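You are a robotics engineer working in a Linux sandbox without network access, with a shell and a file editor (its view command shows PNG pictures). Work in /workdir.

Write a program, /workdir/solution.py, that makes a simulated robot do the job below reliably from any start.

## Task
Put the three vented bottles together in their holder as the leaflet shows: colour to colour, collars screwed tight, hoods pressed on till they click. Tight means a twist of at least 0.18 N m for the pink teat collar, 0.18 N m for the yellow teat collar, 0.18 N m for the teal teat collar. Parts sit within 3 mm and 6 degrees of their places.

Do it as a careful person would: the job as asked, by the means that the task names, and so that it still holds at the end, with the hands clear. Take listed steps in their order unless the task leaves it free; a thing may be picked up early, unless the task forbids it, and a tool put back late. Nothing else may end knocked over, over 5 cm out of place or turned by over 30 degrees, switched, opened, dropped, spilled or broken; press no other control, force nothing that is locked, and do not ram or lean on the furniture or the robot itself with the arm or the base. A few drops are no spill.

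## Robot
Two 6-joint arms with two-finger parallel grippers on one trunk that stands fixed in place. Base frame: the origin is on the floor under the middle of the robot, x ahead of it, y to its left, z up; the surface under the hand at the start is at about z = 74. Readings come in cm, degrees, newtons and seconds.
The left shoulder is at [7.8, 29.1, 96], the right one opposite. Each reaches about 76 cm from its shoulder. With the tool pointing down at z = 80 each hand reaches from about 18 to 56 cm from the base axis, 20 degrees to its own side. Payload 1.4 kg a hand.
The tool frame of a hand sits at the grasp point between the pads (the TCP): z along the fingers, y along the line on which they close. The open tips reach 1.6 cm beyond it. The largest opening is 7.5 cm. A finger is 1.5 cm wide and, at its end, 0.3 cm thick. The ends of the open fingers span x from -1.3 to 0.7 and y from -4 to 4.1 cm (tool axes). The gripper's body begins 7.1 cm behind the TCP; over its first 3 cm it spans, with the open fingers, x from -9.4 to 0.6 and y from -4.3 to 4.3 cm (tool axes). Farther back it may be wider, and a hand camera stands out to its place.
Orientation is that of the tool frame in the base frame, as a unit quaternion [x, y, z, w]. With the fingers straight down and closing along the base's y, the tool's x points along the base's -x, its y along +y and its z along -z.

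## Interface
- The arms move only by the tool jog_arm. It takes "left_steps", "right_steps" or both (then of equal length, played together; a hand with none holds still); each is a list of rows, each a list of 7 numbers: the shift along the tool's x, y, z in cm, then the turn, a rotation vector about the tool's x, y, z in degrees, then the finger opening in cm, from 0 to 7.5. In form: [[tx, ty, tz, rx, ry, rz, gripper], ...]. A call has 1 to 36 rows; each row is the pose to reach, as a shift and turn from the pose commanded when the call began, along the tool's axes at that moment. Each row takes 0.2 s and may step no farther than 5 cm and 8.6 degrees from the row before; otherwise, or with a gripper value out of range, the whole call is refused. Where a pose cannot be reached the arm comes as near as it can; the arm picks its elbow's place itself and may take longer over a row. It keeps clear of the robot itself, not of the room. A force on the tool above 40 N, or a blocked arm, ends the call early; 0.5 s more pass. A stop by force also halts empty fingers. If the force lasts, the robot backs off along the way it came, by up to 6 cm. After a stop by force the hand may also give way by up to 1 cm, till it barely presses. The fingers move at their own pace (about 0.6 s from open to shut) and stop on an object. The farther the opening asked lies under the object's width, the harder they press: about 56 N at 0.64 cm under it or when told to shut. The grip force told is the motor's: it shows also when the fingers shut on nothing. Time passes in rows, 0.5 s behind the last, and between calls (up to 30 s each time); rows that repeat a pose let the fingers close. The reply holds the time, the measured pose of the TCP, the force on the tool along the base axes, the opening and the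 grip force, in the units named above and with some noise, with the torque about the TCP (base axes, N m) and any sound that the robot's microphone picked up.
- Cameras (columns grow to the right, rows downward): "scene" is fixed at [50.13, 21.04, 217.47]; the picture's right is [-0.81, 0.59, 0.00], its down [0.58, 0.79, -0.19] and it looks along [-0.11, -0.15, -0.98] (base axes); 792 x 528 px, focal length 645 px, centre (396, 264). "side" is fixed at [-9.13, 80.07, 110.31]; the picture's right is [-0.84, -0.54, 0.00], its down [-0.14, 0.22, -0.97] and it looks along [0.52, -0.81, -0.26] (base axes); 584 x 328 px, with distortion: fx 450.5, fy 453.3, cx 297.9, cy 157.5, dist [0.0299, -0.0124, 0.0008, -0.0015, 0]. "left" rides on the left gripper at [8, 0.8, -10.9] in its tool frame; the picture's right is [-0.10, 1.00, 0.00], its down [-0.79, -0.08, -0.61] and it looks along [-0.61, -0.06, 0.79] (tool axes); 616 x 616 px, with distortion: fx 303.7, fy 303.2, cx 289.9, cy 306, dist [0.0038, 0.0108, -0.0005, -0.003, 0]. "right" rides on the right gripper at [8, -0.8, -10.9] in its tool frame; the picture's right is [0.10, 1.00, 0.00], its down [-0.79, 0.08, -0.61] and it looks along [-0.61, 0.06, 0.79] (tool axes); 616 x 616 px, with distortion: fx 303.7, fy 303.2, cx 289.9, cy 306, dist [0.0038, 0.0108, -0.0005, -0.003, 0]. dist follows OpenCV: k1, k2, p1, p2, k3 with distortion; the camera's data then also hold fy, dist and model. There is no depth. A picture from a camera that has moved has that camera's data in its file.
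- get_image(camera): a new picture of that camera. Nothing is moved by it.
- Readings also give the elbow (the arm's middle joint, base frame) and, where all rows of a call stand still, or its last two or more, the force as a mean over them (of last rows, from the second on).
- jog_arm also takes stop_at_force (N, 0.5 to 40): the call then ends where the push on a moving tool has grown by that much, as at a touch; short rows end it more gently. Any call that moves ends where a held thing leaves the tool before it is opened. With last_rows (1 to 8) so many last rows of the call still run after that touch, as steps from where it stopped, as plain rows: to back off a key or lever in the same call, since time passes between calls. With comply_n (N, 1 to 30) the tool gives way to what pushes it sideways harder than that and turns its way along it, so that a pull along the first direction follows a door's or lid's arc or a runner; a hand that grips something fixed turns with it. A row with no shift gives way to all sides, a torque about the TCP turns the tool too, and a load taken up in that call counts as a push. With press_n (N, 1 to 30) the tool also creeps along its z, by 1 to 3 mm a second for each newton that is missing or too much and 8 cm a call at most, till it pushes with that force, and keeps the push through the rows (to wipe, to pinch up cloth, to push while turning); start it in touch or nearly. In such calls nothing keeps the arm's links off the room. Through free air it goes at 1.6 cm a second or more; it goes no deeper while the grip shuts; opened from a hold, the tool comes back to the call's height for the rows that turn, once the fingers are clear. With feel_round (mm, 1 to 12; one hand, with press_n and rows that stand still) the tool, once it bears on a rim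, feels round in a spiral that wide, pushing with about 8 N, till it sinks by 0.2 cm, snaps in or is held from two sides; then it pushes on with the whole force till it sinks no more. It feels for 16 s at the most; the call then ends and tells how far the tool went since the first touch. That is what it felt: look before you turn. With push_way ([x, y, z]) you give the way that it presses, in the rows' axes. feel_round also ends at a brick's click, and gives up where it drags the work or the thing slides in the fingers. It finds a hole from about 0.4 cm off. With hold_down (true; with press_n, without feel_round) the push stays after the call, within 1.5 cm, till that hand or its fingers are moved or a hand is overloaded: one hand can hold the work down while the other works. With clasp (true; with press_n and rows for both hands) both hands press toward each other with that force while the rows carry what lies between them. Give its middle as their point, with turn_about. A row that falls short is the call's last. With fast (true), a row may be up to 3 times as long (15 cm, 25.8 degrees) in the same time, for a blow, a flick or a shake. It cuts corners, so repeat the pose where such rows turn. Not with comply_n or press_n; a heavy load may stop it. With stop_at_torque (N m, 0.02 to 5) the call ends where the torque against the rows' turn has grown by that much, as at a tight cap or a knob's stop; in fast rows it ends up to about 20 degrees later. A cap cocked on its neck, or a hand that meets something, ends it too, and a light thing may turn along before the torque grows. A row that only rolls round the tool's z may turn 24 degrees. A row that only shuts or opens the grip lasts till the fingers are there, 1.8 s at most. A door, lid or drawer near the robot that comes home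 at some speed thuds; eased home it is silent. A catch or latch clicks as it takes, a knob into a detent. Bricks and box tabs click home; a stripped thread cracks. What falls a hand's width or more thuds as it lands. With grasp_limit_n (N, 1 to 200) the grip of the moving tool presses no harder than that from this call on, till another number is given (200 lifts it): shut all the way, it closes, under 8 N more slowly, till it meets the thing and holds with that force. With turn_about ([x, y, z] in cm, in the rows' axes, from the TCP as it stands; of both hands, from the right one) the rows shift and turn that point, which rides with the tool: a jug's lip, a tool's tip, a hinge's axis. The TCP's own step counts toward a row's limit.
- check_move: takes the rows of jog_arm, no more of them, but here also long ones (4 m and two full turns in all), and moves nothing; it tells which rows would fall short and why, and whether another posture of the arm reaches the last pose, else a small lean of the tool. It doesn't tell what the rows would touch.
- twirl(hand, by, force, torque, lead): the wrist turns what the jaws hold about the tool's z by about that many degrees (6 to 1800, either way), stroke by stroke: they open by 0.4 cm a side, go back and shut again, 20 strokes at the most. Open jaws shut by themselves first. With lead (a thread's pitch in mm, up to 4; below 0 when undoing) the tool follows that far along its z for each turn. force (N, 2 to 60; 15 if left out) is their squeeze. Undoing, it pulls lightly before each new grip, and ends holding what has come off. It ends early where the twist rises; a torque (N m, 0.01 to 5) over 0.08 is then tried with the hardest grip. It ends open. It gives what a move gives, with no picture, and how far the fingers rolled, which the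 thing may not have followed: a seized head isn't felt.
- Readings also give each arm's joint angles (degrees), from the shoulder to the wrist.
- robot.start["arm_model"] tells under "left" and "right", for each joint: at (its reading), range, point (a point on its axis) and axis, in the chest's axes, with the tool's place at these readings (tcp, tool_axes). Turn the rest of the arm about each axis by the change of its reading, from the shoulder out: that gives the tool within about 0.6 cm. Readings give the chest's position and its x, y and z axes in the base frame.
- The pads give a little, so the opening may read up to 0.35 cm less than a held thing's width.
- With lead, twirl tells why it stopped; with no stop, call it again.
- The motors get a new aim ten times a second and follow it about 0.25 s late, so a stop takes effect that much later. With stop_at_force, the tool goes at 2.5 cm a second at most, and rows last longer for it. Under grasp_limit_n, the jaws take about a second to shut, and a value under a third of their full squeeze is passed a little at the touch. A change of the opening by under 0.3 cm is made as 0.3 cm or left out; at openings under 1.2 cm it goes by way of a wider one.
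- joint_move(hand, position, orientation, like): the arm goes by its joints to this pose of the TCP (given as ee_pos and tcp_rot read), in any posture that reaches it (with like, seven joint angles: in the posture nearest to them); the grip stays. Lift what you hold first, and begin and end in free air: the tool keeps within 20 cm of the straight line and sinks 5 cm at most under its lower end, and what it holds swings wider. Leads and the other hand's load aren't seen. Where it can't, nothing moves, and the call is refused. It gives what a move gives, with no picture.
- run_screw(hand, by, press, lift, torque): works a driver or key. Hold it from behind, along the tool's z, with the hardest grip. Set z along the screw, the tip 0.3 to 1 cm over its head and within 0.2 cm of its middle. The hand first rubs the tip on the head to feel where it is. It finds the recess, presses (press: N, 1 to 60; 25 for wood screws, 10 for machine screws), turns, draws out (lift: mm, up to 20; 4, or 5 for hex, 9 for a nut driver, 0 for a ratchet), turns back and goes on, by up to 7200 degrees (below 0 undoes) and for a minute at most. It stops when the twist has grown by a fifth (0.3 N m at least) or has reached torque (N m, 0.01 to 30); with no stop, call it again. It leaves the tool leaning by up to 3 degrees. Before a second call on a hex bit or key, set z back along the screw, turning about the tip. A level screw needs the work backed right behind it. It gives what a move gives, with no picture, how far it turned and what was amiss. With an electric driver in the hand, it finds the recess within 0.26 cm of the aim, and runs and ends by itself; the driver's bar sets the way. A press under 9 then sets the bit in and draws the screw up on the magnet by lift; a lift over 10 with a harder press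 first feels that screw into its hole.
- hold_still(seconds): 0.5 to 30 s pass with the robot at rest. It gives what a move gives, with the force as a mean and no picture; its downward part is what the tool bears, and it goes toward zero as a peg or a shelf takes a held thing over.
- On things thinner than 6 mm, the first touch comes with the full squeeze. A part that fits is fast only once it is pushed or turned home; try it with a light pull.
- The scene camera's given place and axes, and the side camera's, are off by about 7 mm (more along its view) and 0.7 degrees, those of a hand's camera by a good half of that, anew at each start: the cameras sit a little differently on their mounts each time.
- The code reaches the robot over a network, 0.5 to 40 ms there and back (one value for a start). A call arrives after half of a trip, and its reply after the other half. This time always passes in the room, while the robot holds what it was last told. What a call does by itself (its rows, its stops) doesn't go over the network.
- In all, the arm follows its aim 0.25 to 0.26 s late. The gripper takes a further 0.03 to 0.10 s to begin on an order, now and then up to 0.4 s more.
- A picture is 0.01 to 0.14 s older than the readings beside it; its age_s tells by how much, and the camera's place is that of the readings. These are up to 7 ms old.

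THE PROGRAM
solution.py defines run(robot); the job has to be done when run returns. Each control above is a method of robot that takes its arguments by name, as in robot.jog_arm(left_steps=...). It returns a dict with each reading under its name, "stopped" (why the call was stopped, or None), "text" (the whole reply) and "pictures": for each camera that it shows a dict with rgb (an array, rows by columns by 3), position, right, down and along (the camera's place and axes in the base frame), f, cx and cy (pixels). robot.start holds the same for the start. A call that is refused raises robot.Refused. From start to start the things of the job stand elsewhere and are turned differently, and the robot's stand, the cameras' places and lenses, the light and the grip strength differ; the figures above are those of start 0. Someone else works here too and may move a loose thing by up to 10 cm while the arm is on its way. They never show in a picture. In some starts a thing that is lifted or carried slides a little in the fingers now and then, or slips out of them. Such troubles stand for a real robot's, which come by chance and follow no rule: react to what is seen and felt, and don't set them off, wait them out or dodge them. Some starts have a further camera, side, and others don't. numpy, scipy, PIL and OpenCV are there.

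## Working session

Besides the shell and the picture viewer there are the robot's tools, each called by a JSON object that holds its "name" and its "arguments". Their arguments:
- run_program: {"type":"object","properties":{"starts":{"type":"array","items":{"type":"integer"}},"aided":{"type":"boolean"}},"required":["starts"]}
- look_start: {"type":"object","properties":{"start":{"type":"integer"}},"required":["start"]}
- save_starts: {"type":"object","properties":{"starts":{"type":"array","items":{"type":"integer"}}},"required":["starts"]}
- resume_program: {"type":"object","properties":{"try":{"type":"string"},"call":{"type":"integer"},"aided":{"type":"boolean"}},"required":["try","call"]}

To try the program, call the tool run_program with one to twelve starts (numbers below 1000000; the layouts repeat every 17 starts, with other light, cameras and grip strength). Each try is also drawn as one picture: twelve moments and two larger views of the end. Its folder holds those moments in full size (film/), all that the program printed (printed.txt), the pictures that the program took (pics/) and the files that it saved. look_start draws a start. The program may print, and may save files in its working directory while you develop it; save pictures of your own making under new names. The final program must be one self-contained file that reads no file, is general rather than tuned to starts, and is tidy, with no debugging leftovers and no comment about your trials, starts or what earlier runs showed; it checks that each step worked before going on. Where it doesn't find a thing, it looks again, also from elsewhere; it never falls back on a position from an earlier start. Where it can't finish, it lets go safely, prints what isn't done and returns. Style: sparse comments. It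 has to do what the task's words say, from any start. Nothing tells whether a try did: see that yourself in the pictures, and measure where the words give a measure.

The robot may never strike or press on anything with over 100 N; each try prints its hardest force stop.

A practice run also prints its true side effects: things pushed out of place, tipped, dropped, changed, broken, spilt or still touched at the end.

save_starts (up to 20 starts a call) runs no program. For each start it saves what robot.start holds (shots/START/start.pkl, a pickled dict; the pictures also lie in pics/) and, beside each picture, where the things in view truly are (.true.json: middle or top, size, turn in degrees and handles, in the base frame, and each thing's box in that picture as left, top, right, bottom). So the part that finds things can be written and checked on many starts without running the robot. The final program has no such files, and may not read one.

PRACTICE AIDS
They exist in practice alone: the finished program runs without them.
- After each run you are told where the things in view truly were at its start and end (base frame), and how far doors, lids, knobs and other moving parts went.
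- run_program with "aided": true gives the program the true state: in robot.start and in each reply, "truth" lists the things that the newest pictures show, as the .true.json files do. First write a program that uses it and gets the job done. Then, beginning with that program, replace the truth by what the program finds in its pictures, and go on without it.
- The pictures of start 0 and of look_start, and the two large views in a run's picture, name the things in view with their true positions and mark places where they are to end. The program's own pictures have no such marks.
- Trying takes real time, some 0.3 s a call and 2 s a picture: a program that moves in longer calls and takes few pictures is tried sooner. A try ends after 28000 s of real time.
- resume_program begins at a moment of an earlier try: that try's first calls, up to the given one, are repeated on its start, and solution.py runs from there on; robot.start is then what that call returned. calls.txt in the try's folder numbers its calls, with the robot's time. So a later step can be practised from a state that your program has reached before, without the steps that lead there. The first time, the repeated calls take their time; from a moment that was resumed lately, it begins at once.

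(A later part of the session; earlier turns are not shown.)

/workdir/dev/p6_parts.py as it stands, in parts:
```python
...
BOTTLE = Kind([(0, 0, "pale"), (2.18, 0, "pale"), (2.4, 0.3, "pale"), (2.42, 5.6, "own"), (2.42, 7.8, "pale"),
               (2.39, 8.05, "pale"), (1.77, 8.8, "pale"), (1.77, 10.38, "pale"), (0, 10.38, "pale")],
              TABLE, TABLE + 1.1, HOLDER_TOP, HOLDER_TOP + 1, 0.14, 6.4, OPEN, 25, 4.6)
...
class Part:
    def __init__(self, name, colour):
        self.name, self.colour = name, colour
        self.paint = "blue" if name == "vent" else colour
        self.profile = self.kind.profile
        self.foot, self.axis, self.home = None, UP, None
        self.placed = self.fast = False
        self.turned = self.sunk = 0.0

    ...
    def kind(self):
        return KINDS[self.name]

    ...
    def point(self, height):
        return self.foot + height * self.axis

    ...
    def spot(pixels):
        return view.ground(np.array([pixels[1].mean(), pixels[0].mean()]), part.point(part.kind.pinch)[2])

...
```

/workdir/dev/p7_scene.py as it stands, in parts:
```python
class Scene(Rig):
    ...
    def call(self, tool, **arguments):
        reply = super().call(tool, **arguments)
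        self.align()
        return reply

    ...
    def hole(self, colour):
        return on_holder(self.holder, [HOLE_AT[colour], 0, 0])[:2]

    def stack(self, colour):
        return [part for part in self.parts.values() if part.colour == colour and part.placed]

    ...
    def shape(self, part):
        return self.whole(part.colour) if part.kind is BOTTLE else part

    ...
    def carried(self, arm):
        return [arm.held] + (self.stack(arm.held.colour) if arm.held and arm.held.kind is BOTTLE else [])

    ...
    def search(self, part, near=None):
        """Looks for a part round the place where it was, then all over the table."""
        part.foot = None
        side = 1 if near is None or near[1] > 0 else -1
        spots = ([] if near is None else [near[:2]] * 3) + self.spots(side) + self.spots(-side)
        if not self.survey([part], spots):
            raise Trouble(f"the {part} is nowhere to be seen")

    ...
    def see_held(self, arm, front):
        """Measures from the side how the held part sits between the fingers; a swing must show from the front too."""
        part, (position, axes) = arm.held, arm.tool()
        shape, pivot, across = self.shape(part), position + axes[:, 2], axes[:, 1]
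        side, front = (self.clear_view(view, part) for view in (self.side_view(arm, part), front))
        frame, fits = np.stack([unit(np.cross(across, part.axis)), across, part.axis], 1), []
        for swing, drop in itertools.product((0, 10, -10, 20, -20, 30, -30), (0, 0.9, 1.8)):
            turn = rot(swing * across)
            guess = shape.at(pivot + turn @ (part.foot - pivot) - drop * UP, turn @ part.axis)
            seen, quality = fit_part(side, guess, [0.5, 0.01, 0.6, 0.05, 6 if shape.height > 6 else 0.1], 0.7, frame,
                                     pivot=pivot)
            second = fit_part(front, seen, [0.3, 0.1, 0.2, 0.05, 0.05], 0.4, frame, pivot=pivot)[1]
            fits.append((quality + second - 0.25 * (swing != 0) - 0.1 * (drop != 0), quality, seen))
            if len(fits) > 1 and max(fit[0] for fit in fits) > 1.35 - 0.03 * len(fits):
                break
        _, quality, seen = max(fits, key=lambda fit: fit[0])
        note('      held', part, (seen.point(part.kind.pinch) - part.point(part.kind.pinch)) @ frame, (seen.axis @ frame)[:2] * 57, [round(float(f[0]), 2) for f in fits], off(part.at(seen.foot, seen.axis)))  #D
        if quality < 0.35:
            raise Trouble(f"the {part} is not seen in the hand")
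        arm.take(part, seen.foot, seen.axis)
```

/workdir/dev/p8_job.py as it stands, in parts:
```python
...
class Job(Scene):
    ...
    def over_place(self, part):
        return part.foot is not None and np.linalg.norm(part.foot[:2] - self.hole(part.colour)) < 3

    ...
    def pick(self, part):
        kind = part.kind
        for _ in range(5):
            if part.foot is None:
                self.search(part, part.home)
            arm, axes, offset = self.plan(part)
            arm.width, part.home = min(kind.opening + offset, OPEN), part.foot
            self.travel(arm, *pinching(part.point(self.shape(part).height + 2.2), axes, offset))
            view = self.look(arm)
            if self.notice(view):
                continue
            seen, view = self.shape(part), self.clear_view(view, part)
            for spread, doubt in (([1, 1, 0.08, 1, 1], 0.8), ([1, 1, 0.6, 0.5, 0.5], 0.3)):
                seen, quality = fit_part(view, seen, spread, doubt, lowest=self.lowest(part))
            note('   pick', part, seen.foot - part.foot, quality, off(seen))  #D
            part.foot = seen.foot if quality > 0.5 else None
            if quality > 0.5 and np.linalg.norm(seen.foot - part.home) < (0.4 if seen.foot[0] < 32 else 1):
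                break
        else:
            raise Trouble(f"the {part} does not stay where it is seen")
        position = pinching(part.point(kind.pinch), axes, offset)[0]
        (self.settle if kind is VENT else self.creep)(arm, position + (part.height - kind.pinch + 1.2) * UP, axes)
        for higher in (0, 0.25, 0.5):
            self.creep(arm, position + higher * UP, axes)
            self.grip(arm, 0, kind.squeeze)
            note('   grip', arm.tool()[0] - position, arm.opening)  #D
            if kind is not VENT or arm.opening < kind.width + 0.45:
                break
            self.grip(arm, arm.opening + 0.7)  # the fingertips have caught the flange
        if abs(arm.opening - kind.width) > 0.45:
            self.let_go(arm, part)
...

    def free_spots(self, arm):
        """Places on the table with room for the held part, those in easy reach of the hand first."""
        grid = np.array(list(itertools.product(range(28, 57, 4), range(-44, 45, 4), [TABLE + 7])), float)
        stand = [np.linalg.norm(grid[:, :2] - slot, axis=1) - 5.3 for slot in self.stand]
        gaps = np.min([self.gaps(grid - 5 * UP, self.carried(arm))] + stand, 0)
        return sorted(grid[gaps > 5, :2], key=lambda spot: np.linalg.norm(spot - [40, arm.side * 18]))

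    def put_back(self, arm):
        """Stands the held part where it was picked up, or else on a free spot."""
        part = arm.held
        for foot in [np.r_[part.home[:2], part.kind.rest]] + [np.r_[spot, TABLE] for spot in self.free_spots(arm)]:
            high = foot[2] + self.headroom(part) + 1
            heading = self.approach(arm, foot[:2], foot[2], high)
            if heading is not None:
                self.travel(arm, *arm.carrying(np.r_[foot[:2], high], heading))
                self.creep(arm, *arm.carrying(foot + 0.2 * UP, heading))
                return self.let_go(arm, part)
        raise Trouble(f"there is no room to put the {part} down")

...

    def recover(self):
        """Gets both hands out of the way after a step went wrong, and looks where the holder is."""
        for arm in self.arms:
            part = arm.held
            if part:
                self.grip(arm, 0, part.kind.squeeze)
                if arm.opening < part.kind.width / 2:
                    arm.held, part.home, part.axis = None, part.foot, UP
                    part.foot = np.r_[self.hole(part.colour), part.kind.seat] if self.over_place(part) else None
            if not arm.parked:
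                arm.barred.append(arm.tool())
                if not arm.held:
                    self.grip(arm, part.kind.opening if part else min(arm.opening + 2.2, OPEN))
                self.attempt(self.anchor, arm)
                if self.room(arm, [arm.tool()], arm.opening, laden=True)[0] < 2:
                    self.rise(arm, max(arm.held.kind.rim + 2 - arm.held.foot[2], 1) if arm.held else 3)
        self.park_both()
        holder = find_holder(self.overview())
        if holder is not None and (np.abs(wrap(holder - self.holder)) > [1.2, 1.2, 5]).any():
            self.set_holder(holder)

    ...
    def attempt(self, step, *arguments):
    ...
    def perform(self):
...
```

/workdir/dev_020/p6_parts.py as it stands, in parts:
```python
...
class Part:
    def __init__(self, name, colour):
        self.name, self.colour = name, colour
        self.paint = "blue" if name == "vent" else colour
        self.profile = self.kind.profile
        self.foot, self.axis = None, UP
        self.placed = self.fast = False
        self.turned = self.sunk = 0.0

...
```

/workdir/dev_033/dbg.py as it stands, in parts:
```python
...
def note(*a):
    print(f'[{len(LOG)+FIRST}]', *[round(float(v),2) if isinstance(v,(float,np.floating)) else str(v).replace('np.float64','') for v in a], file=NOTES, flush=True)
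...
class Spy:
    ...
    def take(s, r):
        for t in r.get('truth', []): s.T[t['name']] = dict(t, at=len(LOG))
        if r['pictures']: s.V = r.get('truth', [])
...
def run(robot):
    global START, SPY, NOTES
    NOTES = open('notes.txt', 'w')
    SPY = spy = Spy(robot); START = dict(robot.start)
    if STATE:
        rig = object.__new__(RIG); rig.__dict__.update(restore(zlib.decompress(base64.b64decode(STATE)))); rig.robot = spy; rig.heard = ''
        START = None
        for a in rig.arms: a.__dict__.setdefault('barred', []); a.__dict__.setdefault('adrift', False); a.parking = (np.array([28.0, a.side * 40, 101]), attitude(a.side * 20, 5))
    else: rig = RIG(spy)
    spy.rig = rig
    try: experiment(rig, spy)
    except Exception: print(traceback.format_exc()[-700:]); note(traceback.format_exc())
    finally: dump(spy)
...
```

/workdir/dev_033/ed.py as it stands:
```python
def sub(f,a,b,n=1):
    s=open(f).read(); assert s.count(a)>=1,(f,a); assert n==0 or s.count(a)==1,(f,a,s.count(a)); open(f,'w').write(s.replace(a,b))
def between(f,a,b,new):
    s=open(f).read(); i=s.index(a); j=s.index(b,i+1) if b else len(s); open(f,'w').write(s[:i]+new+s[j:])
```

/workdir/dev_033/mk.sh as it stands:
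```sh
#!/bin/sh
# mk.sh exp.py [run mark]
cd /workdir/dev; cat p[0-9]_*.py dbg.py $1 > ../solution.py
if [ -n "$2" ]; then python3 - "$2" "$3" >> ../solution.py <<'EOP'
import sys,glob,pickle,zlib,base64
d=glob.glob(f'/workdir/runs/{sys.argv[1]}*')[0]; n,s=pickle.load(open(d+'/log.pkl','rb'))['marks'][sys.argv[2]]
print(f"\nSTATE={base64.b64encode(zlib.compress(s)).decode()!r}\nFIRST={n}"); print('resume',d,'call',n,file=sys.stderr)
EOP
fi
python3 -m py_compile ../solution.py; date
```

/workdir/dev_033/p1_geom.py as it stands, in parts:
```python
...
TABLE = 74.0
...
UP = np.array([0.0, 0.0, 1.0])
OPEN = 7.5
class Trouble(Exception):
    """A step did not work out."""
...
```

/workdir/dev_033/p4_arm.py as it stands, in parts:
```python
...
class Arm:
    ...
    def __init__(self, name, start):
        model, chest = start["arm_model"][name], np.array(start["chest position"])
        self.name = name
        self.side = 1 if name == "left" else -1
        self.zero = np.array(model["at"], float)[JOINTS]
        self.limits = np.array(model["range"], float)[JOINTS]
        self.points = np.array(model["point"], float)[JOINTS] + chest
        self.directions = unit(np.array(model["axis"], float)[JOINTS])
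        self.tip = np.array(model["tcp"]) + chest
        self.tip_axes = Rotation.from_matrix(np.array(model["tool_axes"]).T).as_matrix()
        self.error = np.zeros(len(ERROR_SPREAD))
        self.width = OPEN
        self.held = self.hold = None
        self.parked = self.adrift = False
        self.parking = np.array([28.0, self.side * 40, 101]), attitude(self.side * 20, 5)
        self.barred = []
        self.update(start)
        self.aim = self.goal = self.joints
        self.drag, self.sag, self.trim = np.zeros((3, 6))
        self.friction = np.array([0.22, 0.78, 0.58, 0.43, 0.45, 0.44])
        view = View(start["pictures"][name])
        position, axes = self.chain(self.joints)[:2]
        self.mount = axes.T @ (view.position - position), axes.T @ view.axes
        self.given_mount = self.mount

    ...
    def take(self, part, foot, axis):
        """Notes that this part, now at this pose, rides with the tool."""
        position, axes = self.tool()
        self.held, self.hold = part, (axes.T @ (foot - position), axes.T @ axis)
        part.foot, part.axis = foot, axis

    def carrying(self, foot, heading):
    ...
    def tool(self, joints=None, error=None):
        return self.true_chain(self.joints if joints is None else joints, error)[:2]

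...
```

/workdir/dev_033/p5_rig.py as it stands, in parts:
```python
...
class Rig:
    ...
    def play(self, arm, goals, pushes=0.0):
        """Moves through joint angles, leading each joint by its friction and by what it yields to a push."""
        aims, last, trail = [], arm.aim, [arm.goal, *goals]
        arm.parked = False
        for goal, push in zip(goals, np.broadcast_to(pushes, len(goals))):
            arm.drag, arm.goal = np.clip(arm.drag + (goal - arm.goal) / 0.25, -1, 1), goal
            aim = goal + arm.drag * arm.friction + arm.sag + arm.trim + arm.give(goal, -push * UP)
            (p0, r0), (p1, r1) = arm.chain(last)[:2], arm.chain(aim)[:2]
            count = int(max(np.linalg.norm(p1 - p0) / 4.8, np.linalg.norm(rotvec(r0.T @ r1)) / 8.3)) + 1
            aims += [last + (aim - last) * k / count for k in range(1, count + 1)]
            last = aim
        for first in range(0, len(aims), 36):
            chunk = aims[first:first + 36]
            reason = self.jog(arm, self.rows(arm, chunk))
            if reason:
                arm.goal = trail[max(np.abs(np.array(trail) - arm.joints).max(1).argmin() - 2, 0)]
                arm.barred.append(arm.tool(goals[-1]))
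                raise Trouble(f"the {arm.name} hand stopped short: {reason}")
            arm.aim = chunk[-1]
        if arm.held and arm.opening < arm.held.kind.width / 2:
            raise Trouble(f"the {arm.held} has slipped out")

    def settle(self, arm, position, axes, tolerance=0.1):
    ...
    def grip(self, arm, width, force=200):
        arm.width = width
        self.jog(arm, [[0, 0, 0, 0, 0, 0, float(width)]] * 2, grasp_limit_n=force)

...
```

{"name": "resume_program", "arguments": {"try": "runs/033_start77", "call": 63, "aided": true}}

```text
start 77: the program ran to its end; ended at 1340 s after 813 calls; force stops 0; side effects: none; picture: runs/035_start77/film.png
truly, at the start (base frame, cm): bottle holder middle [39.5, 4.2, 75.8], turned -81.0 degrees; pink vented bottle middle [37.9, 37.9, 79.2], turned -99.0 degrees; vent tube middle [53.9, 41.4, 80.2], turned -99.0 degrees; yellow vented bottle middle [40.5, 29.8, 79.2], turned -101.0 degrees; vent tube middle [53.0, 36.0, 80.2], turned -99.0 degrees; teal vented bottle middle [28.1, 25.1, 79.2], turned -75.0 degrees; vent tube middle [52.2, 30.5, 80.2], turned -99.0 degrees; pink teat collar middle [24.5, -27.8, 76.6], turned -7.0 degrees; pink bottle hood middle [42.4, -14.2, 76.3], turned -4.0 degrees; yellow teat collar middle [25.0, -13.4, 76.6], turned 2.0 degrees; yellow bottle hood middle [32.0, -29.1, 76.3], turned -26.0 degrees; teal teat collar middle [22.5, -21.1, 76.6], turned -3.0 degrees; teal bottle hood middle [50.7, -17.5, 76.3], turned 9.0 degrees; drying stand middle [53.0, 36.0, 78.8], turned -99.0 degrees
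truly, at the end (base frame, cm): bottle holder middle [39.6, 3.6, 75.8], turned -82.0 degrees; pink vented bottle middle [38.5, 11.6, 80.3], turned -165.0 degrees; vent tube middle [40.7, -4.4, 82.0], turned 76.0 degrees; yellow vented bottle middle [40.4, 18.3, 76.4], turned 99.0 degrees; vent tube middle [38.5, 11.7, 82.0], turned 159.0 degrees; teal vented bottle middle [40.7, -4.3, 80.3], turned -156.0 degrees; vent tube middle [51.9, 30.6, 80.2], turned -95.0 degrees; pink teat collar middle [38.5, 11.6, 86.9], turned 67.0 degrees; pink bottle hood middle [38.5, 11.6, 88.0], turned 24.0 degrees; yellow teat collar middle [25.0, -13.4, 76.6], turned 2.0 degrees; yellow bottle hood middle [32.0, -29.1, 76.3], turned -26.0 degrees; teal teat collar middle [40.7, -4.3, 86.9], turned -59.0 degrees; teal bottle hood middle [40.7, -4.3, 88.0], turned 67.0 degrees; drying stand middle [52.8, 36.0, 78.8], turned -99.0 degrees
A step went wrong: the teal bottle is not seen in the hand.
A step went wrong: the yellow bottle is not seen in the hand.
A step went wrong: the yellow bottle is not seen in the hand.
A step went wrong: the yellow bottle is nowhere to be seen.
A step went wrong: the yellow bottle is nowhere to be seen.
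A step went wrong: the yellow bottle is nowhere to be seen.
A step went wrong: the vent for the teal bottle has slipped out.
A step went wrong: the vent for the pink bottle has slipped out.
A step went wrong: the teal collar is not seen in the hand.
A step went wrong: the right hand cannot reach [40. -4. 91.].
A step went wrong: the teal bottle has slipped out.
A step went wrong: the teal hood has slipped out.
Not done: the yellow bottle is not in its place; the vent for the yellow bottle is not in its place; the yellow collar is not in its place; the yellow hood is not in its place.
```

```bash
cd /workdir/runs/035_start77; grep -n "INJECT\|TROUBLE\|jog_arm\|MARK" notes.txt | cut -c1-170 | head -90
```

```text
1:[63] MARK install bottle teal
22:[83] INJECT ('bottle', 'teal') seat
27:[89] TROUBLE the teal bottle is not seen in the hand
35:[100] MARK install bottle teal
63:[124] MARK install bottle yellow
69:[133] INJECT ('bottle', 'yellow') 4
76:[142] TROUBLE the yellow bottle is not seen in the hand
84:[153] MARK install bottle yellow
91:[159] TROUBLE the yellow bottle is not seen in the hand
100:[175] MARK install bottle yellow
333:[238] TROUBLE the yellow bottle is nowhere to be seen
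339:[244] MARK install bottle pink
344:[251] INJECT ('bottle', 'pink') 2
365:[272] MARK install bottle yellow
577:[334] TROUBLE the yellow bottle is nowhere to be seen
583:[340] MARK install bottle yellow
794:[400] TROUBLE the yellow bottle is nowhere to be seen
800:[406] MARK install vent teal
851:[436] INJECT ('vent', 'teal') seat
852:[437] jog_arm heard: thud
853:[438] TROUBLE the vent for the teal bottle has slipped out
863:[449] MARK install vent teal
869:[452] MARK install vent pink
879:[464] INJECT ('vent', 'pink') 3
880:[466] TROUBLE the vent for the pink bottle has slipped out
888:[473] MARK install vent pink
936:[508] MARK install collar pink
942:[517] INJECT ('collar', 'pink') 2
966:[535] MARK screw collar pink
978:[560] MARK run down pink
979:[561] INJECT ('stack', 'pink') 2
984:[572] MARK both pink
1011:[600] MARK install collar teal
1047:[625] INJECT ('collar', 'teal') seat
1054:[631] TROUBLE the teal collar is not seen in the hand
1062:[642] MARK install collar teal
1072:[648] TROUBLE the right hand cannot reach [40. -4. 91.]
1081:[664] MARK install collar teal
1111:[688] MARK screw collar teal
1123:[713] MARK run down teal
1124:[714] INJECT ('stack', 'teal') 5
1125:[716] TROUBLE the teal bottle has slipped out
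1131:[724] MARK install bottle teal
1136:[727] MARK screw collar teal
1143:[734] MARK run down teal
1148:[743] MARK both teal
1173:[769] MARK install hood pink
1179:[778] INJECT ('hood', 'pink') 2
1205:[798] MARK press hood pink
1219:[815] jog_arm heard: snap
1224:[819] MARK install hood teal
1247:[838] INJECT ('hood', 'teal') seat
1248:[840] TROUBLE the teal hood has slipped out
1256:[852] MARK install hood teal
1262:[855] MARK press hood teal
1274:[869] jog_arm heard: snap
```

View /workdir/runs/035_start77/film.png

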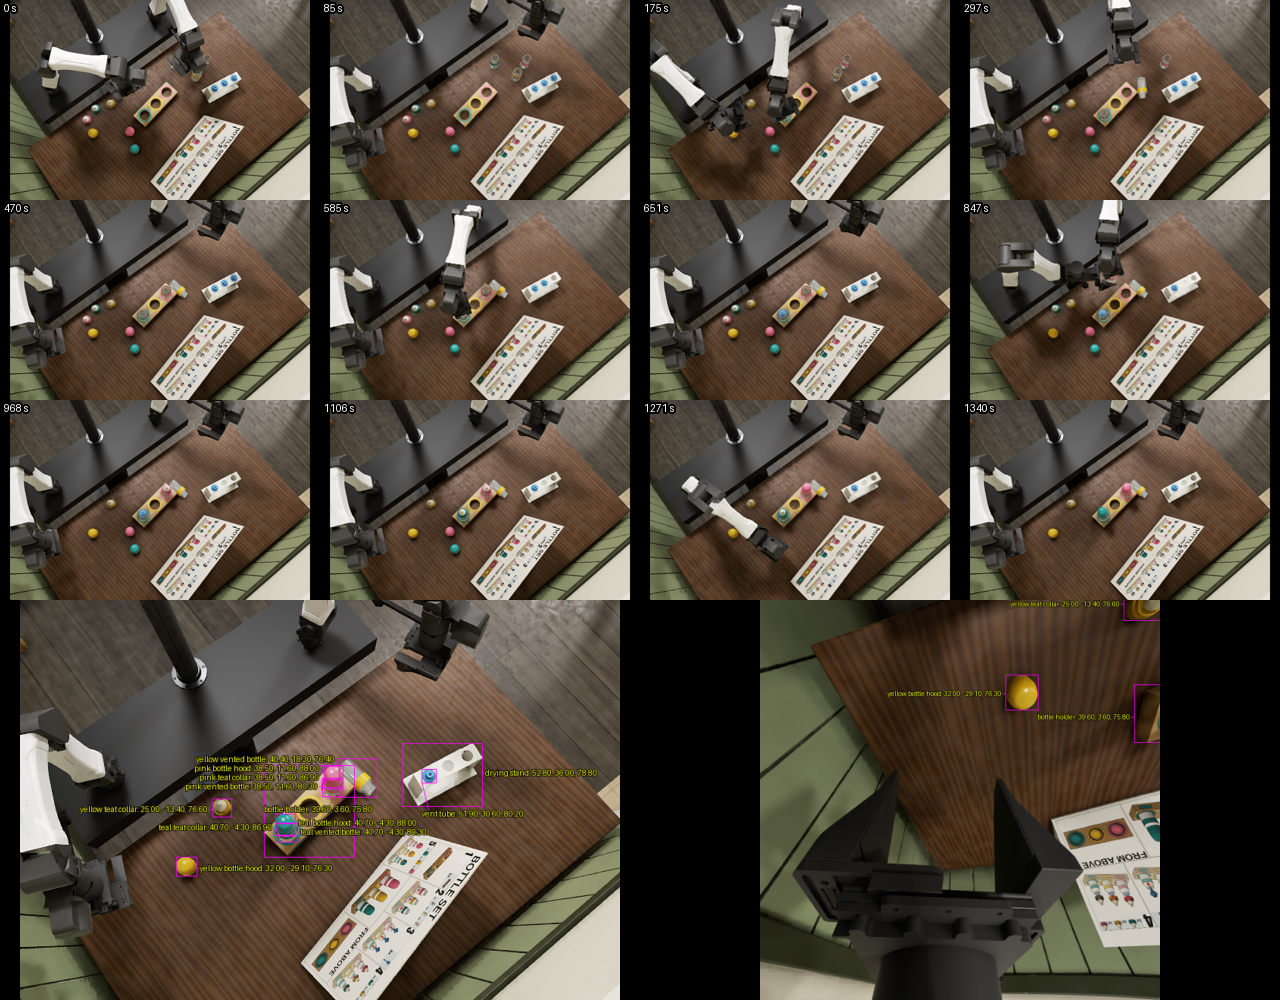

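```bash
cd /workdir/runs/035_start77; sed -n '22,103p;344,364p;1047,1090p' notes.txt | grep -v settle | cut -c1-210
```

```text
[83] INJECT ('bottle', 'teal') seat
[86]    down [ 0.22 -0.09] 1.93 [-0.7  0.7 11.2]
[88]       holder [ 0.13 -0.04 -0.01] 0.84
[89]       side holder [-0.03  0.36  0.  ] 0.72
[89]       held teal bottle [ 0.02  0.01 -2.1 ] [ 0.33 -0.66] [0.01, -0.09, 0.5, -0.24, -0.26, 0.23, -0.24, 0.27, 0.26, -0.25, -0.28, 0.08, -0.24, 0.1, 0.28, -0.25, -0.26, -0.21, -0.23, -0.18, 0.13] ERR [0.   0
[89] TROUBLE the teal bottle is not seen in the hand
[90]    TRUE teal vented bottle [41.0, -3.8, 80.7] yaw -60.0 tilt 1 [75.5, 86.0]
[90]  left p [39.03 -3.16 86.3 ] qerr [-0.15  0.76  0.68 -0.31  0.16 -0.32] F [-0.4  0.2 -1.9] T [ 0.   -0.02  0.  ] w 3.31 22.4
[90]  right p [ 27.26 -15.55  93.98] qerr [ 0.03 -1.14 -0.49  1.48  0.3   0.36] F [-0.3  0.3  1.6] T [-0.01  0.04 -0.04] w 7.5 0.1
[94]       way left [ 28.  40. 101.] 101 [(0.0)]
[95]       way right [ 28. -40. 101.] 101 [(0.0)]
[96]       way left [ 28.  40. 101.] 101 [(0.0)]
[98]       way right [ 28. -40. 101.] 101 [(0.0)]
[100] MARK install bottle teal
[101]       way left [38.82 -3.31 87.19] 101 [(0.0)]
[103]       holder [-0.1   0.13  0.37] 0.87
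[104]       way right [ 32.54 -18.71  94.  ] 101 [(0.0)]
[104]    watch right [ 32.54 -18.71  94.  ] 68.64 45.0 vs -15.22 0.43 0.0
[106]       side holder [0.   0.44 0.  ] 0.74
[106]       held teal bottle [-0.07  0.03 -2.84] [ 0.09 -0.71] [0.0, 0.0, 1.02, -0.25, -0.3, 0.77, -0.25, -0.35, 0.66, -0.25, -0.3, 0.09] ERR [-0.04  0.01  0.79] tilt 1
[106]    over teal bottle [-0.1  -0.06] -1.4 0.28 TRUE miss [-0.05 -0.1 ] tilt 1 foot 76.4
[110]       holder [ 0.02 -0.04 -0.14] 0.85
[111]       side holder [0.01 0.49 0.  ] 0.7
[111]       held teal bottle [ 0.07  0.01 -0.83] [ 1.04 -0.64] [1.54, 1.45] ERR [-0.02  0.02  0.12] tilt 1
[111]    over teal bottle [-0.09  0.17] -0.87 1.45 TRUE miss [0.05 0.1 ] tilt 1 foot 77.6
[116]       holder [0.01 0.03 0.11] 0.91
[117]       side holder [-0.02  0.43  0.  ] 0.73
[117]       held teal bottle [ 0.01 -0.    0.05] [ 0.2  -0.63] [1.51, 1.4] ERR [-0.04 -0.02  0.1 ] tilt 1
[117]    over teal bottle [-0.03 -0.01] 0.11 0.39 TRUE miss [0.05 0.  ] tilt 1 foot 78.7
[118]    down [-0.1  -0.03] -0.05 [-0.2 -0.3  1. ]
[119]    down [-0.09  0.02] 0.02 [-1.6  2.6  4.1]
[123]       holder [ 0.11 -0.02 -0.24] 0.75
[124]       side holder [-0.1   0.42  0.  ] 0.71
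[124]    check teal bottle [-0.11 -0.11  0.21] 0.27 0.87 ERR [-0.15 -0.02  0.2 ] tilt 0
[124]    check teal bottle [-0.02 -0.08  0.03] 1.48 0.81 ERR [-0.09  0.05  0.02] tilt 0
[124] MARK install bottle yellow
[124]    plan yellow bottle left [  1.11 -39.23  25.     0.  ] 0.76 32.97
[125]       way right [ 28. -40. 101.] 101 [(0.0)]
[127]       way left [38.65 30.7  87.49] 89 [(0.0)]
[129]    pick yellow bottle [-0.11 -0.19 -0.25] 0.91 ERR [-0.35  0.1  -0.26] tilt 0
[132]    grip [ 0.02  0.06 -0.18] 4.52
[133] INJECT ('bottle', 'yellow') 4
[137]       way left [37.93  4.86 87.33] 89 [(0.0)]
[139]       holder [-0.33  0.06  0.06] 0.85
[140]       way right [25.95 -7.26 94.  ] 101 [(0.0)]
[140]    watch right [25.95 -7.26 94.  ] 47.33 45.0 vs -48.7 0.07 0.0
[142]       side holder [0.02 0.17 0.  ] 0.77
[142]       held yellow bottle [-0.25  0.02 -2.85] [ 1.04 -0.42] [0.0, -0.1, 0.48, -0.25, -0.35, -0.1, -0.25, -0.2, -0.29, -0.25, -0.35, -0.31, -0.25, -0.35, -0.24, -0.25, -0.35, -0.34, -0.25, -0.35, -0.35] ERR
[142] TROUBLE the yellow bottle is not seen in the hand
[143]    TRUE yellow vented bottle [39.5, 4.3, 80.9] yaw -110.0 tilt 2 [75.6, 86.2]
[143]  left p [37.95  4.8  87.12] qerr [-0.13 -0.25 -0.92  0.58 -0.4  -0.29] F [-1.5  2.1  0.9] T [-0.03  0.04 -0.02] w 3.27 23.5
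[143]  right p [25.79 -7.16 93.95] qerr [ 0.04 -0.54 -0.57  0.67 -0.27  0.02] F [ 2.  -1.1  0.7] T [-0.06  0.05  0.04] w 7.5 0.0
[147]       way left [ 28.  40. 101.] 101 [(0.0)]
[148]       way right [ 28. -40. 101.] 101 [(0.0)]
[149]       way left [ 28.  40. 101.] 101 [(0.0)]
[151]       way right [ 28. -40. 101.] 101 [(0.0)]
[153] MARK install bottle yellow
[154]       way left [37.73  4.99 87.33] 101 [(0.0)]
[156]       holder [ 0.05 -0.04  0.13] 0.83
[157]       way right [22.66 -2.49 94.  ] 101 [(0.0)]
[157]    watch right [22.66 -2.49 94.  ] 27.25 45.0 vs -69.15 0.24 0.0
[159]       side holder [-0.02  0.07  0.  ] 0.82
[159]       held yellow bottle [-0.23  0.02 -2.31] [-0.62 -0.49] [0.0, -0.1, 0.21, -0.25, -0.35, -0.35, -0.25, -0.35, -0.28, -0.25, -0.35, -0.35, -0.25, -0.31, -0.35, -0.25, -0.35, -0.32, -0.25, -0.35, -0.23] E
[159] TROUBLE the yellow bottle is not seen in the hand
[160]    TRUE yellow vented bottle [39.4, 4.3, 81.0] yaw -131.0 tilt 1 [75.7, 86.3]
[160]  left p [37.86  4.84 87.27] qerr [-0.08 -0.14 -1.26  0.69  0.39  0.21] F [ 0.7 -0.6  1.8] T [0.01 0.04 0.04] w 3.27 23.0
[160]  right p [22.62 -2.66 93.9 ] qerr [-0.29 -0.93  0.02  0.32 -0.37 -0.27] F [0.  0.8 2.5] T [-0.05  0.06  0.03] w 7.5 0.1
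[164]       way left [ 28.  40. 101.] 101 [(0.0)]
[165]       way right [ 28. -40. 101.] 101 [(0.0)]
[166]       way left [ 28.  40. 101.] 101 [(0.0)]
[168]       way right [ 28. -40. 101.] 101 [(0.0)]
[171]       way left [38.64 30.72 88.31] 101 [(0.0)]
[175] MARK install bottle yellow
[175]    plan yellow bottle left [ 0.86 -2.32 35.    0.  ] -2.29 36.56
[176]       way left [41.05 29.09 90.91] 91 [(0.0)]
[178]    pick yellow bottle [ 0.31 -0.18  0.11] 0.0 ERR [3.75 7.88 6.52] tilt 90
[251] INJECT ('bottle', 'pink') 2
[255]       way left [36.36 12.55 87.33] 87 [(0.0)]
[257]       holder [-0.01 -0.53 -1.08] 0.8
[258]       way right [28.69 -2.79 94.  ] 101 [(0.0)]
[258]    watch right [28.69 -2.79 94.  ] 63.7 45.0 vs -19.43 0.13 0.0
[260]       side holder [-0.06  0.15  0.  ] 0.83
[260]       held pink bottle [-0.32 -0.02 -1.98] [3.28 0.06] [0.66, 1.39] ERR [ 0.06 -0.02  0.04] tilt 4
[260]    over pink bottle [-0.8   1.55] -0.64 3.66 TRUE miss [-0.59  1.38] tilt 4 foot 77.8
[264]       holder [0.03 0.03 0.1 ] 0.82
[265]       side holder [-0.1   0.13  0.  ] 0.87
[265]       held pink bottle [0.02 0.   0.02] [0.11 0.03] [1.46, 1.37] ERR [ 0.01 -0.02  0.03] tilt 1
[265]    over pink bottle [-0.13 -0.05] 0.44 0.54 TRUE miss [-0.09 -0.02] tilt 1 foot 79.0
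[266]    down [-0.23 -0.08] 0.06 [ 0.1 -0.5  1.5]
[267]    down [-0.25 -0.09] 0.05 [0.3 0.8 5. ]
[271]       holder [0.11 0.01 0.05] 0.86
[272]       side holder [-0.13  0.16  0.  ] 0.91
[272]    check pink bottle [-0.06  0.05 -0.02] 0.38 0.84 ERR [ 0.13  0.07 -0.03] tilt 0
[272]    check pink bottle [-0.06  0.13 -0.01] 1.1 0.82 ERR [ 0.12  0.17 -0.02] tilt 0
[625] INJECT ('collar', 'teal') seat
[628]    down [0.14 0.1 ] 0.98 [0.1 0.9 8.5]
[630]       holder [ 0.08  0.07 -0.01] 0.86
[630]       stack teal [0.19 0.06 0.08] [0.   0.01 1.  ] 0.68 ERR [-0.03  0.    0.07] tilt 1
[631]       side holder [ 0.21 -0.28  0.  ] 0.94
[631]       stack teal [ 0.08  0.   -0.02] [0. 0. 1.] 0.77 ERR [ 0.08  0.02 -0.03] tilt 1
[631]       held teal collar [-0.58 -0.   -1.3 ] [0.   0.21] [0.02, 0.06, 0.34, -0.23, -0.19, 0.02, -0.23, 0.21, 0.23, -0.24, -0.27, 0.01, -0.24, 0.3, 0.04, -0.25, -0.3, -0.16, -0.23, 0.32, 0.32] ERR [ 1.24  0.
[631] TROUBLE the teal collar is not seen in the hand
[632]    TRUE teal teat collar [39.2, -5.5, 88.0] yaw -44.0 tilt 45 [84.2, 91.8]
[632]  left p [ 28.42   5.75 102.1 ] qerr [ 0.09  0.45 -0.15  0.35 -0.09  0.04] F [ 0.9 -1.2  0.1] T [ 0.07  0.03 -0.01] w 7.47 0.1
[632]  right p [38.97 -4.22 88.41] qerr [-0.08  0.87  0.1   0.07 -0.15 -0.17] F [-0.5 -0.8 -1.2] T [0.03 0.   0.01] w 4.28 28.7
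[636]       way left [ 28.  40. 101.] 102 [(0.0)]
[637]       way right [ 28. -40. 101.] 101 [(0.0)]
[638]       way left [ 28.  40. 101.] 102 [(0.0)]
[640]       way right [ 28. -40. 101.] 101 [(0.0)]
[642] MARK install collar teal
[643]       way right [38.87 -3.98 91.32] 101 [(0.0)]
[645]       holder [-0.01 -0.08 -0.05] 0.87
[645]       stack teal [0.17 0.03 0.02] [0.01 0.   1.  ] 0.68 ERR [-0.07 -0.02  0.01] tilt 0
[646]       way left [ 32.58   9.04 102.1 ] 102 [(0.0)]
[646]    watch left [ 32.58   9.04 102.1 ] -65.37 45.0 vs 18.24 0.49 0.0
[648]       side holder [-0.06 -0.25  0.  ] 1.0
[648]       stack teal [ 0.04  0.   -0.01] [0.01 0.   1.  ] 0.75 ERR [-0.01 -0.01 -0.02] tilt 0
[648]       held teal collar [-0.88 -0.   -0.93] [-28.5    0.25] [0.09, 0.39, 0.39, -0.22, -0.07, 0.11, -0.18, 0.25, 0.18, -0.22, -0.09, -0.01, -0.21, 0.2, 0.18, -0.2, -0.17, -0.06, -0.22, 0.47, 0.45] ERR [0.49
[648]    over teal collar [-0.57 -0.2 ] 2.23 29.58 TRUE miss [-2.3 -0.7] tilt 44 foot 86.8
[648] TROUBLE the right hand cannot reach [40. -4. 91.]
[649]    TRUE teal teat collar [38.6, -5.0, 90.6] yaw -64.0 tilt 44 [86.8, 94.3]
[649]  left p [ 32.73   9.01 102.46] qerr [-0.18  0.24 -0.72  0.5   0.57  0.16] F [ 1.  -0.1  1.5] T [0.05 0.03 0.05] w 7.47 0.1
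[649]  right p [38.63 -4.16 90.95] qerr [-0.17 -0.81  0.54 -0.24 -0.42 -0.15] F [-0.9 -0.5  1.2] T [0.02 0.05 0.01] w 4.28 28.1
[653]       way left [ 28.  40. 101.] 102 [(0.0)]
[654]       way right [ 28. -40. 101.] 101 [(0.0)]
[655]       way left [ 28.  40. 101.] 102 [(0.0)]
[657]       way right [ 28. -40. 101.] 101 [(0.0)]
[660]       way right [ 21.56 -19.72  83.66] 101 [(0.0)]
[664] MARK install collar teal
[664]    plan teal collar right [ 8.74 81.76 15.    1.  ] 31.32 17.8
[664]       way right [ 22.17 -21.12  82.66] cramped [(0.4), (2.6), (0.7), (0.6), (0.5), (0.6), (0.6), (0.6), (0.6), (0.6), (0.7), (0.6), (0.4), (0.4), (0.4), (0.6)]
[667]    pick teal collar [ 0.1  -0.28 -0.23] 0.72 ERR [-0.16 -0.04  0.09] tilt 0
[670]    grip [-0.29 -0.11 -0.19] 4.39
[672]       way right [39.08 -4.07 91.38] 91 [(0.0)]
[674]       holder [-0.01 -0.01 -0.04] 0.87
[674]       stack teal [0.14 0.01 0.12] [0.01 0.   1.  ] 0.71 ERR [-0.1  -0.03  0.11] tilt 0
[675]       way left [ 30.8    7.07 105.1 ] 105 [(0.0)]
[675]    watch left [ 30.8    7.07 105.1 ] -55.42 37.0 vs 28.08 1.56 0.0
```

```bash
cd /workdir/dev; cat > t_e.py <<'E'
from ed import *
f='p8_job.py'
between(f,'''    def recover(self):''','''                self.attempt(self.anchor, arm)
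                if self.room''','''    def feel(self, arm):
        """Tells from the fingers' opening how far the held part has slipped, and releases it if it has come down."""
        part = arm.held
        self.grip(arm, 0, part.kind.squeeze)
        if arm.slipped():
            position, axes = arm.tool()
            caught = max(height for radius, height, _ in self.shape(part).profile if 2 * radius > max(arm.opening, 0.1))
            arm.take(part, part.point((position + axes[:, 2] - part.foot) @ part.axis - caught), part.axis)
            below = (np.r_[self.hole(part.colour), part.kind.seat] if self.over_place(part)
                     else np.r_[part.foot[:2], part.kind.rest])
            note('   feel', part, arm.opening, part.foot, below)  #D
            if arm.opening < 0.5 or part.foot[2] < below[2] + 1:
                arm.held, part.home, part.axis = None, below, UP
                part.foot = below if part.foot[2] < below[2] + 3 or self.over_place(part) else None
                self.grip(arm, part.kind.opening)

    def recover(self):
        """Gets both hands out of the way after a step went wrong, and looks where the holder is."""
        for arm in self.arms:
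            if arm.held:
                self.feel(arm)
            elif not arm.parked:
                self.grip(arm, min(arm.opening + 2.2, OPEN))
            if not arm.parked:
                arm.barred.append(arm.tool())
''')
sub('p4_arm.py','''        self.held = self.hold = None
''','''        self.held = self.hold = self.span = None
''')
sub('p4_arm.py','''        self.held, self.hold = part, (axes.T @ (foot - position), axes.T @ axis)
        part.foot, part.axis = foot, axis
''','''        self.held, self.hold, self.span = part, (axes.T @ (foot - position), axes.T @ axis), self.opening
        part.foot, part.axis = foot, axis

    def slipped(self):
        return self.held and self.opening < self.span - 0.45
''')
sub('p5_rig.py','''        if arm.held and arm.opening < arm.held.kind.width / 2:
            raise Trouble(f"the {arm.held} has slipped out")
''','''        if arm.slipped():
            raise Trouble(f"the {arm.held} has slipped")
''')
sub('p7_scene.py','(0, 0.9, 1.8)):','(0, 0.9, 1.8, -0.9)):')
sub('dbg.py',"a.__dict__.setdefault('adrift', False);","a.__dict__.setdefault('adrift', False); a.__dict__.setdefault('span', a.opening);")
E
python3 t_e.py; sed -n '/def feel/,/def steps/p' p8_job.py
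python3 - <<'E'
import pickle,glob,numpy as np
# opening while a part is held: how much does it vary in normal runs?
import collections
for d in sorted(glob.glob('/workdir/runs/03[23]_*')):
    L=pickle.load(open(d+'/log.pkl','rb'))['log']; worst=[]
    for h in ('left','right'):
        ref=None
        for i,(n,kw,r,st) in enumerate(L):
            if h+'_width' not in r: continue
            w,f=r[h+'_width'],r[h+'_grasp_force']
            if f>8 and w>0.8:
                if ref is None: ref=w
                if ref-w>0.15: worst.append((round(ref-w,2),h,i+1,ref))
            else: ref=None
    if worst: print(d[-7:],max(worst))
E
```

```text
    def feel(self, arm):
        """Tells from the fingers' opening how far the held part has slipped, and releases it if it has come down."""
        part = arm.held
        self.grip(arm, 0, part.kind.squeeze)
        if arm.slipped():
            position, axes = arm.tool()
            caught = max(height for radius, height, _ in self.shape(part).profile if 2 * radius > max(arm.opening, 0.1))
            arm.take(part, part.point((position + axes[:, 2] - part.foot) @ part.axis - caught), part.axis)
            below = (np.r_[self.hole(part.colour), part.kind.seat] if self.over_place(part)
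                     else np.r_[part.foot[:2], part.kind.rest])
            note('   feel', part, arm.opening, part.foot, below)  #D
            if arm.opening < 0.5 or part.foot[2] < below[2] + 1:
                arm.held, part.home, part.axis = None, below, UP
                part.foot = below if part.foot[2] < below[2] + 3 or self.over_place(part) else None
                self.grip(arm, part.kind.opening)

    def recover(self):
        """Gets both hands out of the way after a step went wrong, and looks where the holder is."""
        for arm in self.arms:
            if arm.held:
                self.feel(arm)
            elif not arm.parked:
                self.grip(arm, min(arm.opening + 2.2, OPEN))
            if not arm.parked:
                arm.barred.append(arm.tool())
                self.attempt(self.anchor, arm)
                if self.room(arm, [arm.tool()], arm.opening, laden=True)[0] < 2:
                    self.rise(arm, max(arm.held.kind.rim + 2 - arm.held.foot[2], 1) if arm.held else 3)
        self.park_both()
        holder = find_holder(self.overview())
        if holder is not None and (np.abs(wrap(holder - self.holder)) > [1.2, 1.2, 5]).any():
            self.set_holder(holder)

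    def steps(self):
start78 (3.3, 'right', 472, 4.35)
```

```bash
cd /workdir/dev; cat > t_e.py <<'E'
from ed import *
f='p8_job.py'
sub(f,'self.search(part, part.home)','self.search(part, part.last)')
sub(f,'arm.width, part.home = min(kind.opening + offset, OPEN), part.foot','arm.width, part.last = min(kind.opening + offset, OPEN), part.foot')
sub(f,'''np.linalg.norm(seen.foot - part.home) <''','''np.linalg.norm(seen.foot - part.last) <''')
sub(f,'''            raise Trouble(f"the {part} does not stay where it is seen")
''','''            raise Trouble(f"the {part} does not stay where it is seen")
        if not self.over_place(part):
            part.home = np.r_[part.foot[:2], kind.rest]
''')
sub(f,'arm.held, part.home, part.axis = None, below, UP','arm.held, part.last, part.axis = None, below, UP')
between(f,'    def free_spots','''            high = foot[2] + self.headroom''','''    def free_spots(self, arm):
        """Places with room for the held part: where it was picked up, then those in easy reach of the hand."""
        part = arm.held
        grid = np.array(list(itertools.product(range(28, 57, 4), range(-44, 45, 4), [TABLE])), float)
        stand = [np.linalg.norm(grid[:, :2] - slot, axis=1) - 5.3 for slot in self.stand]
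        gaps = np.min([self.gaps(grid + 2 * UP, self.carried(arm))] + stand, 0)
        spots = sorted(grid[gaps > 5], key=lambda spot: np.linalg.norm(spot[:2] - [40, arm.side * 18]))
        return [part.home] + spots if self.gaps(part.home + 2 * UP, self.carried(arm)) > part.radius else spots

    def put_back(self, arm):
        """Stands the held part on a free spot."""
        part = arm.held
        for foot in self.free_spots(arm):
''')
sub('p6_parts.py','self.foot, self.axis, self.home = None, UP, None','self.foot, self.axis = None, UP\n        self.home = self.last = None')
sub('dbg.py',"        START = None\n","        START = None\n        for p in rig.parts.values(): p.__dict__.setdefault('last', None)\n")
E
python3 t_e.py; grep -n "\.home" p*_*.py
cat > x_slip.py <<'E'
def experiment(g, spy):
    g.prepare = g.explore = lambda: None
    plan = {('bottle','pink'):3, ('bottle','yellow'):4, ('bottle','teal'):'seat', ('vent','pink'):8, ('vent','yellow'):6,
            ('collar','pink'):3, ('collar','yellow'):4, ('collar','teal'):'seat', ('hood','pink'):3, ('hood','yellow'):4, ('hood','teal'):1,
            ('stack','pink'):2.5, ('stack','yellow'):3.5, ('stack','teal'):5}
    rise, lower = g.rise, g.lower
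    def key(arm):
        p = arm.held
        return p and ('stack' if p.kind is BOTTLE and len(g.stack(p.colour)) > 1 else p.name, p.colour)
    def drop(arm):
        note('INJECT', key(arm), plan.pop(key(arm)))
        g.call('jog_arm', **{arm.name + '_steps': [[0,0,0,0,0,0,min(arm.opening + 0.9, 7.5)]] * 4})
        g.play(arm, [arm.goal] * 5)
    def rise2(arm, height, *a):
        h = plan.get(key(arm))
        if h and h != 'seat':
            rise(arm, h, *a); drop(arm); height -= h
        if height > 0: rise(arm, height, *a)
    def lower2(arm):
        if plan.get(key(arm)) == 'seat': drop(arm)
        return lower(arm)
    g.rise, g.lower = rise2, lower2
    g.perform()
E
./mk.sh x_slip.py 033_start77 "install bottle teal"
```

```text
p6_parts.py:41:        self.home = self.last = None
p8_job.py:67:            part.home = np.r_[part.foot[:2], kind.rest]
p8_job.py:152:        return [part.home] + spots if self.gaps(part.home + 2 * UP, self.carried(arm)) > part.radius else spots
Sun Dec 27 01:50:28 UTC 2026resume /workdir/runs/033_start77 call 63
```

{"name": "resume_program", "arguments": {"try": "runs/033_start77", "call": 63, "aided": true}}

```text
start 77: the program ran to its end; ended at 1445 s after 971 calls; force stops 0; side effects: none; picture: runs/036_start77/film.png
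truly, at the start (base frame, cm): bottle holder middle [39.5, 4.2, 75.8], turned -81.0 degrees; pink vented bottle middle [37.9, 37.9, 79.2], turned -99.0 degrees; vent tube middle [53.9, 41.4, 80.2], turned -99.0 degrees; yellow vented bottle middle [40.5, 29.8, 79.2], turned -101.0 degrees; vent tube middle [53.0, 36.0, 80.2], turned -99.0 degrees; teal vented bottle middle [28.1, 25.1, 79.2], turned -75.0 degrees; vent tube middle [52.2, 30.5, 80.2], turned -99.0 degrees; pink teat collar middle [24.5, -27.8, 76.6], turned -7.0 degrees; pink bottle hood middle [42.4, -14.2, 76.3], turned -4.0 degrees; yellow teat collar middle [25.0, -13.4, 76.6], turned 2.0 degrees; yellow bottle hood middle [32.0, -29.1, 76.3], turned -26.0 degrees; teal teat collar middle [22.5, -21.1, 76.6], turned -3.0 degrees; teal bottle hood middle [50.7, -17.5, 76.3], turned 9.0 degrees; drying stand middle [53.0, 36.0, 78.8], turned -99.0 degrees
truly, at the end (base frame, cm): bottle holder middle [39.5, 4.2, 75.8], turned -81.0 degrees; pink vented bottle middle [44.4, 43.8, 76.4], turned 101.0 degrees; vent tube middle [33.2, -21.3, 76.2], turned 110.0 degrees; yellow vented bottle middle [39.5, 4.2, 80.3], turned 50.0 degrees; vent tube middle [39.4, 4.2, 82.0], turned 42.0 degrees; teal vented bottle middle [31.5, -21.9, 76.4], turned -72.0 degrees; vent tube middle [52.0, 30.6, 80.2], turned -86.0 degrees; pink teat collar middle [24.5, -27.8, 76.6], turned -7.0 degrees; pink bottle hood middle [42.4, -14.2, 76.3], turned -4.0 degrees; yellow teat collar middle [39.5, 4.2, 86.9], turned -20.0 degrees; yellow bottle hood middle [39.5, 4.2, 88.0], turned 48.0 degrees; teal teat collar middle [38.3, -19.6, 76.4], turned -72.0 degrees; teal bottle hood middle [50.7, -17.5, 76.3], turned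 9.0 degrees; drying stand middle [52.9, 36.0, 78.8], turned -99.0 degrees
A step went wrong: the teal bottle has slipped.
A step went wrong: the yellow bottle has slipped.
A step went wrong: the pink bottle has slipped.
A step went wrong: the pink bottle is nowhere to be seen.
A step went wrong: the pink bottle is nowhere to be seen.
A step went wrong: the pink bottle is nowhere to be seen.
A step went wrong: the pink bottle is nowhere to be seen.
A step went wrong: the vent for the yellow bottle has slipped.
A step went wrong: the yellow collar has slipped.
A step went wrong: the yellow bottle has slipped.
A step went wrong: the teal collar does not stay where it is seen.
A step went wrong: the teal place is not where it was.
A step went wrong: the teal collar is nowhere to be seen.
A step went wrong: the teal collar is nowhere to be seen.
A step went wrong: the teal collar is nowhere to be seen.
A step went wrong: the yellow hood has slipped.
Not done: the pink bottle is not in its place; the vent for the pink bottle is not in its place; the pink collar is not in its place; the teal collar is not in its place; the pink hood is not in its place; the teal hood is not in its place.
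```

```bash
cd /workdir/runs/036_start77; grep -n "INJECT\|TROUBLE\|jog_arm\|MARK\|feel\|TRUE [a-z]* [a-z]* [a-z]* \[" notes.txt | cut -c1-170 | head -90
```

```text
1:[63] MARK install bottle teal
20:[81] INJECT ('bottle', 'teal') seat
21:[83] TROUBLE the teal bottle has slipped
22:[84]    TRUE teal vented bottle [41.0, -3.7, 80.3] yaw -60.0 tilt 1 [75.1, 85.6]
25:[85]    feel teal bottle 3.33 [39.5  -3.43 74.45] [39.28 -3.41 75.1 ]
30:[95] MARK install bottle teal
35:[98] MARK install bottle yellow
41:[107] INJECT ('bottle', 'yellow') 4
42:[109] TROUBLE the yellow bottle has slipped
43:[110]    TRUE yellow vented bottle [40.8, 29.6, 79.2] yaw -100.0 tilt 0 [74.0, 84.4]
46:[111]    feel yellow bottle 3.27 [39.4  29.97 73.97] [39.4  29.97 74.  ]
49:[117] MARK install bottle yellow
74:[142] MARK install bottle pink
80:[151] INJECT ('bottle', 'pink') 3
81:[153] TROUBLE the pink bottle has slipped
82:[154]    TRUE pink vented bottle [44.4, 43.8, 76.4] yaw 101.0 tilt 90 [73.0, 79.7]
85:[155]    feel pink bottle 0.0 [36.62 38.86 73.09] [36.62 38.86 74.  ]
88:[161] MARK install bottle pink
302:[224] TROUBLE the pink bottle is nowhere to be seen
303:[225]    TRUE pink vented bottle [44.4, 43.8, 76.4] yaw 101.0 tilt 90 [73.0, 79.7]
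308:[230] MARK install bottle pink
519:[290] TROUBLE the pink bottle is nowhere to be seen
520:[291]    TRUE pink vented bottle [44.4, 43.8, 76.4] yaw 101.0 tilt 90 [73.0, 79.7]
525:[296] MARK install bottle pink
736:[356] TROUBLE the pink bottle is nowhere to be seen
737:[357]    TRUE pink vented bottle [44.4, 43.8, 76.4] yaw 101.0 tilt 90 [73.0, 79.7]
742:[362] MARK install bottle pink
953:[422] TROUBLE the pink bottle is nowhere to be seen
954:[423]    TRUE pink vented bottle [44.4, 43.8, 76.4] yaw 101.0 tilt 90 [73.0, 79.7]
959:[428] MARK install vent teal
1004:[462] MARK install vent yellow
1012:[472] INJECT ('vent', 'yellow') 6
1013:[474] TROUBLE the vent for the yellow bottle has slipped
1019:[476]    feel vent for the yellow bottle 0.0 [50.72 31.21 80.34] [50.72 31.21 75.2 ]
1022:[481] MARK install vent yellow
1067:[513] MARK install collar yellow
1073:[522] INJECT ('collar', 'yellow') 4
1074:[524] TROUBLE the yellow collar has slipped
1075:[525]    TRUE yellow teat collar [28.7, -11.9, 76.6] yaw 2.0 tilt 0 [74.0, 79.2]
1078:[526]    feel yellow collar 0.0 [ 23.8  -12.64  74.23] [ 23.8  -12.64  74.  ]
1081:[532] MARK install collar yellow
1113:[558] MARK screw collar yellow
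1125:[583] MARK run down yellow
1126:[584] INJECT ('stack', 'yellow') 3.5
1127:[586] TROUBLE the yellow bottle has slipped
1128:[587]    TRUE yellow teat collar [39.6, 4.1, 86.9] yaw 50.0 tilt 0 [84.3, 89.6]
1131:[588]    feel yellow bottle 2.56 [38.03  4.92 75.94] [38.18  4.81 75.1 ]
1134:[594] MARK install bottle yellow
1139:[597] MARK install collar teal
1228:[658] TROUBLE the teal collar does not stay where it is seen
1229:[659]    TRUE teal teat collar [22.5, -21.1, 76.6] yaw -3.0 tilt 0 [74.0, 79.2]
1234:[665] MARK screw collar yellow
1241:[672] MARK run down yellow
1246:[681] MARK both yellow
1279:[713] MARK install collar teal
1324:[746] INJECT ('collar', 'teal') seat
1335:[754] TROUBLE the teal place is not where it was
1336:[755]    TRUE teal teat collar [40.7, -3.4, 89.2] yaw -6.0 tilt 1 [86.6, 91.9]
1344:[770] MARK install collar teal
1501:[833] TROUBLE the teal collar is nowhere to be seen
1502:[834]    TRUE teal teat collar [38.3, -19.6, 76.4] yaw -72.0 tilt 90 [73.7, 79.1]
1507:[839] MARK install collar teal
1661:[899] TROUBLE the teal collar is nowhere to be seen
1662:[900]    TRUE teal teat collar [38.3, -19.6, 76.4] yaw -72.0 tilt 90 [73.7, 79.1]
1667:[905] MARK install collar teal
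1821:[965] TROUBLE the teal collar is nowhere to be seen
1822:[966]    TRUE teal teat collar [38.3, -19.6, 76.4] yaw -72.0 tilt 90 [73.7, 79.1]
1827:[971] MARK install hood yellow
1832:[978] INJECT ('hood', 'yellow') 4
1833:[980] TROUBLE the yellow hood has slipped
1834:[981]    TRUE yellow bottle hood [32.2, -28.9, 76.3] yaw -26.0 tilt 0 [74.0, 78.6]
1837:[982]    feel yellow hood 0.0 [ 31.04 -28.66  75.01] [ 31.04 -28.66  74.  ]
1840:[988] MARK install hood yellow
1871:[1013] MARK press hood yellow
1882:[1027] jog_arm heard: snap
```

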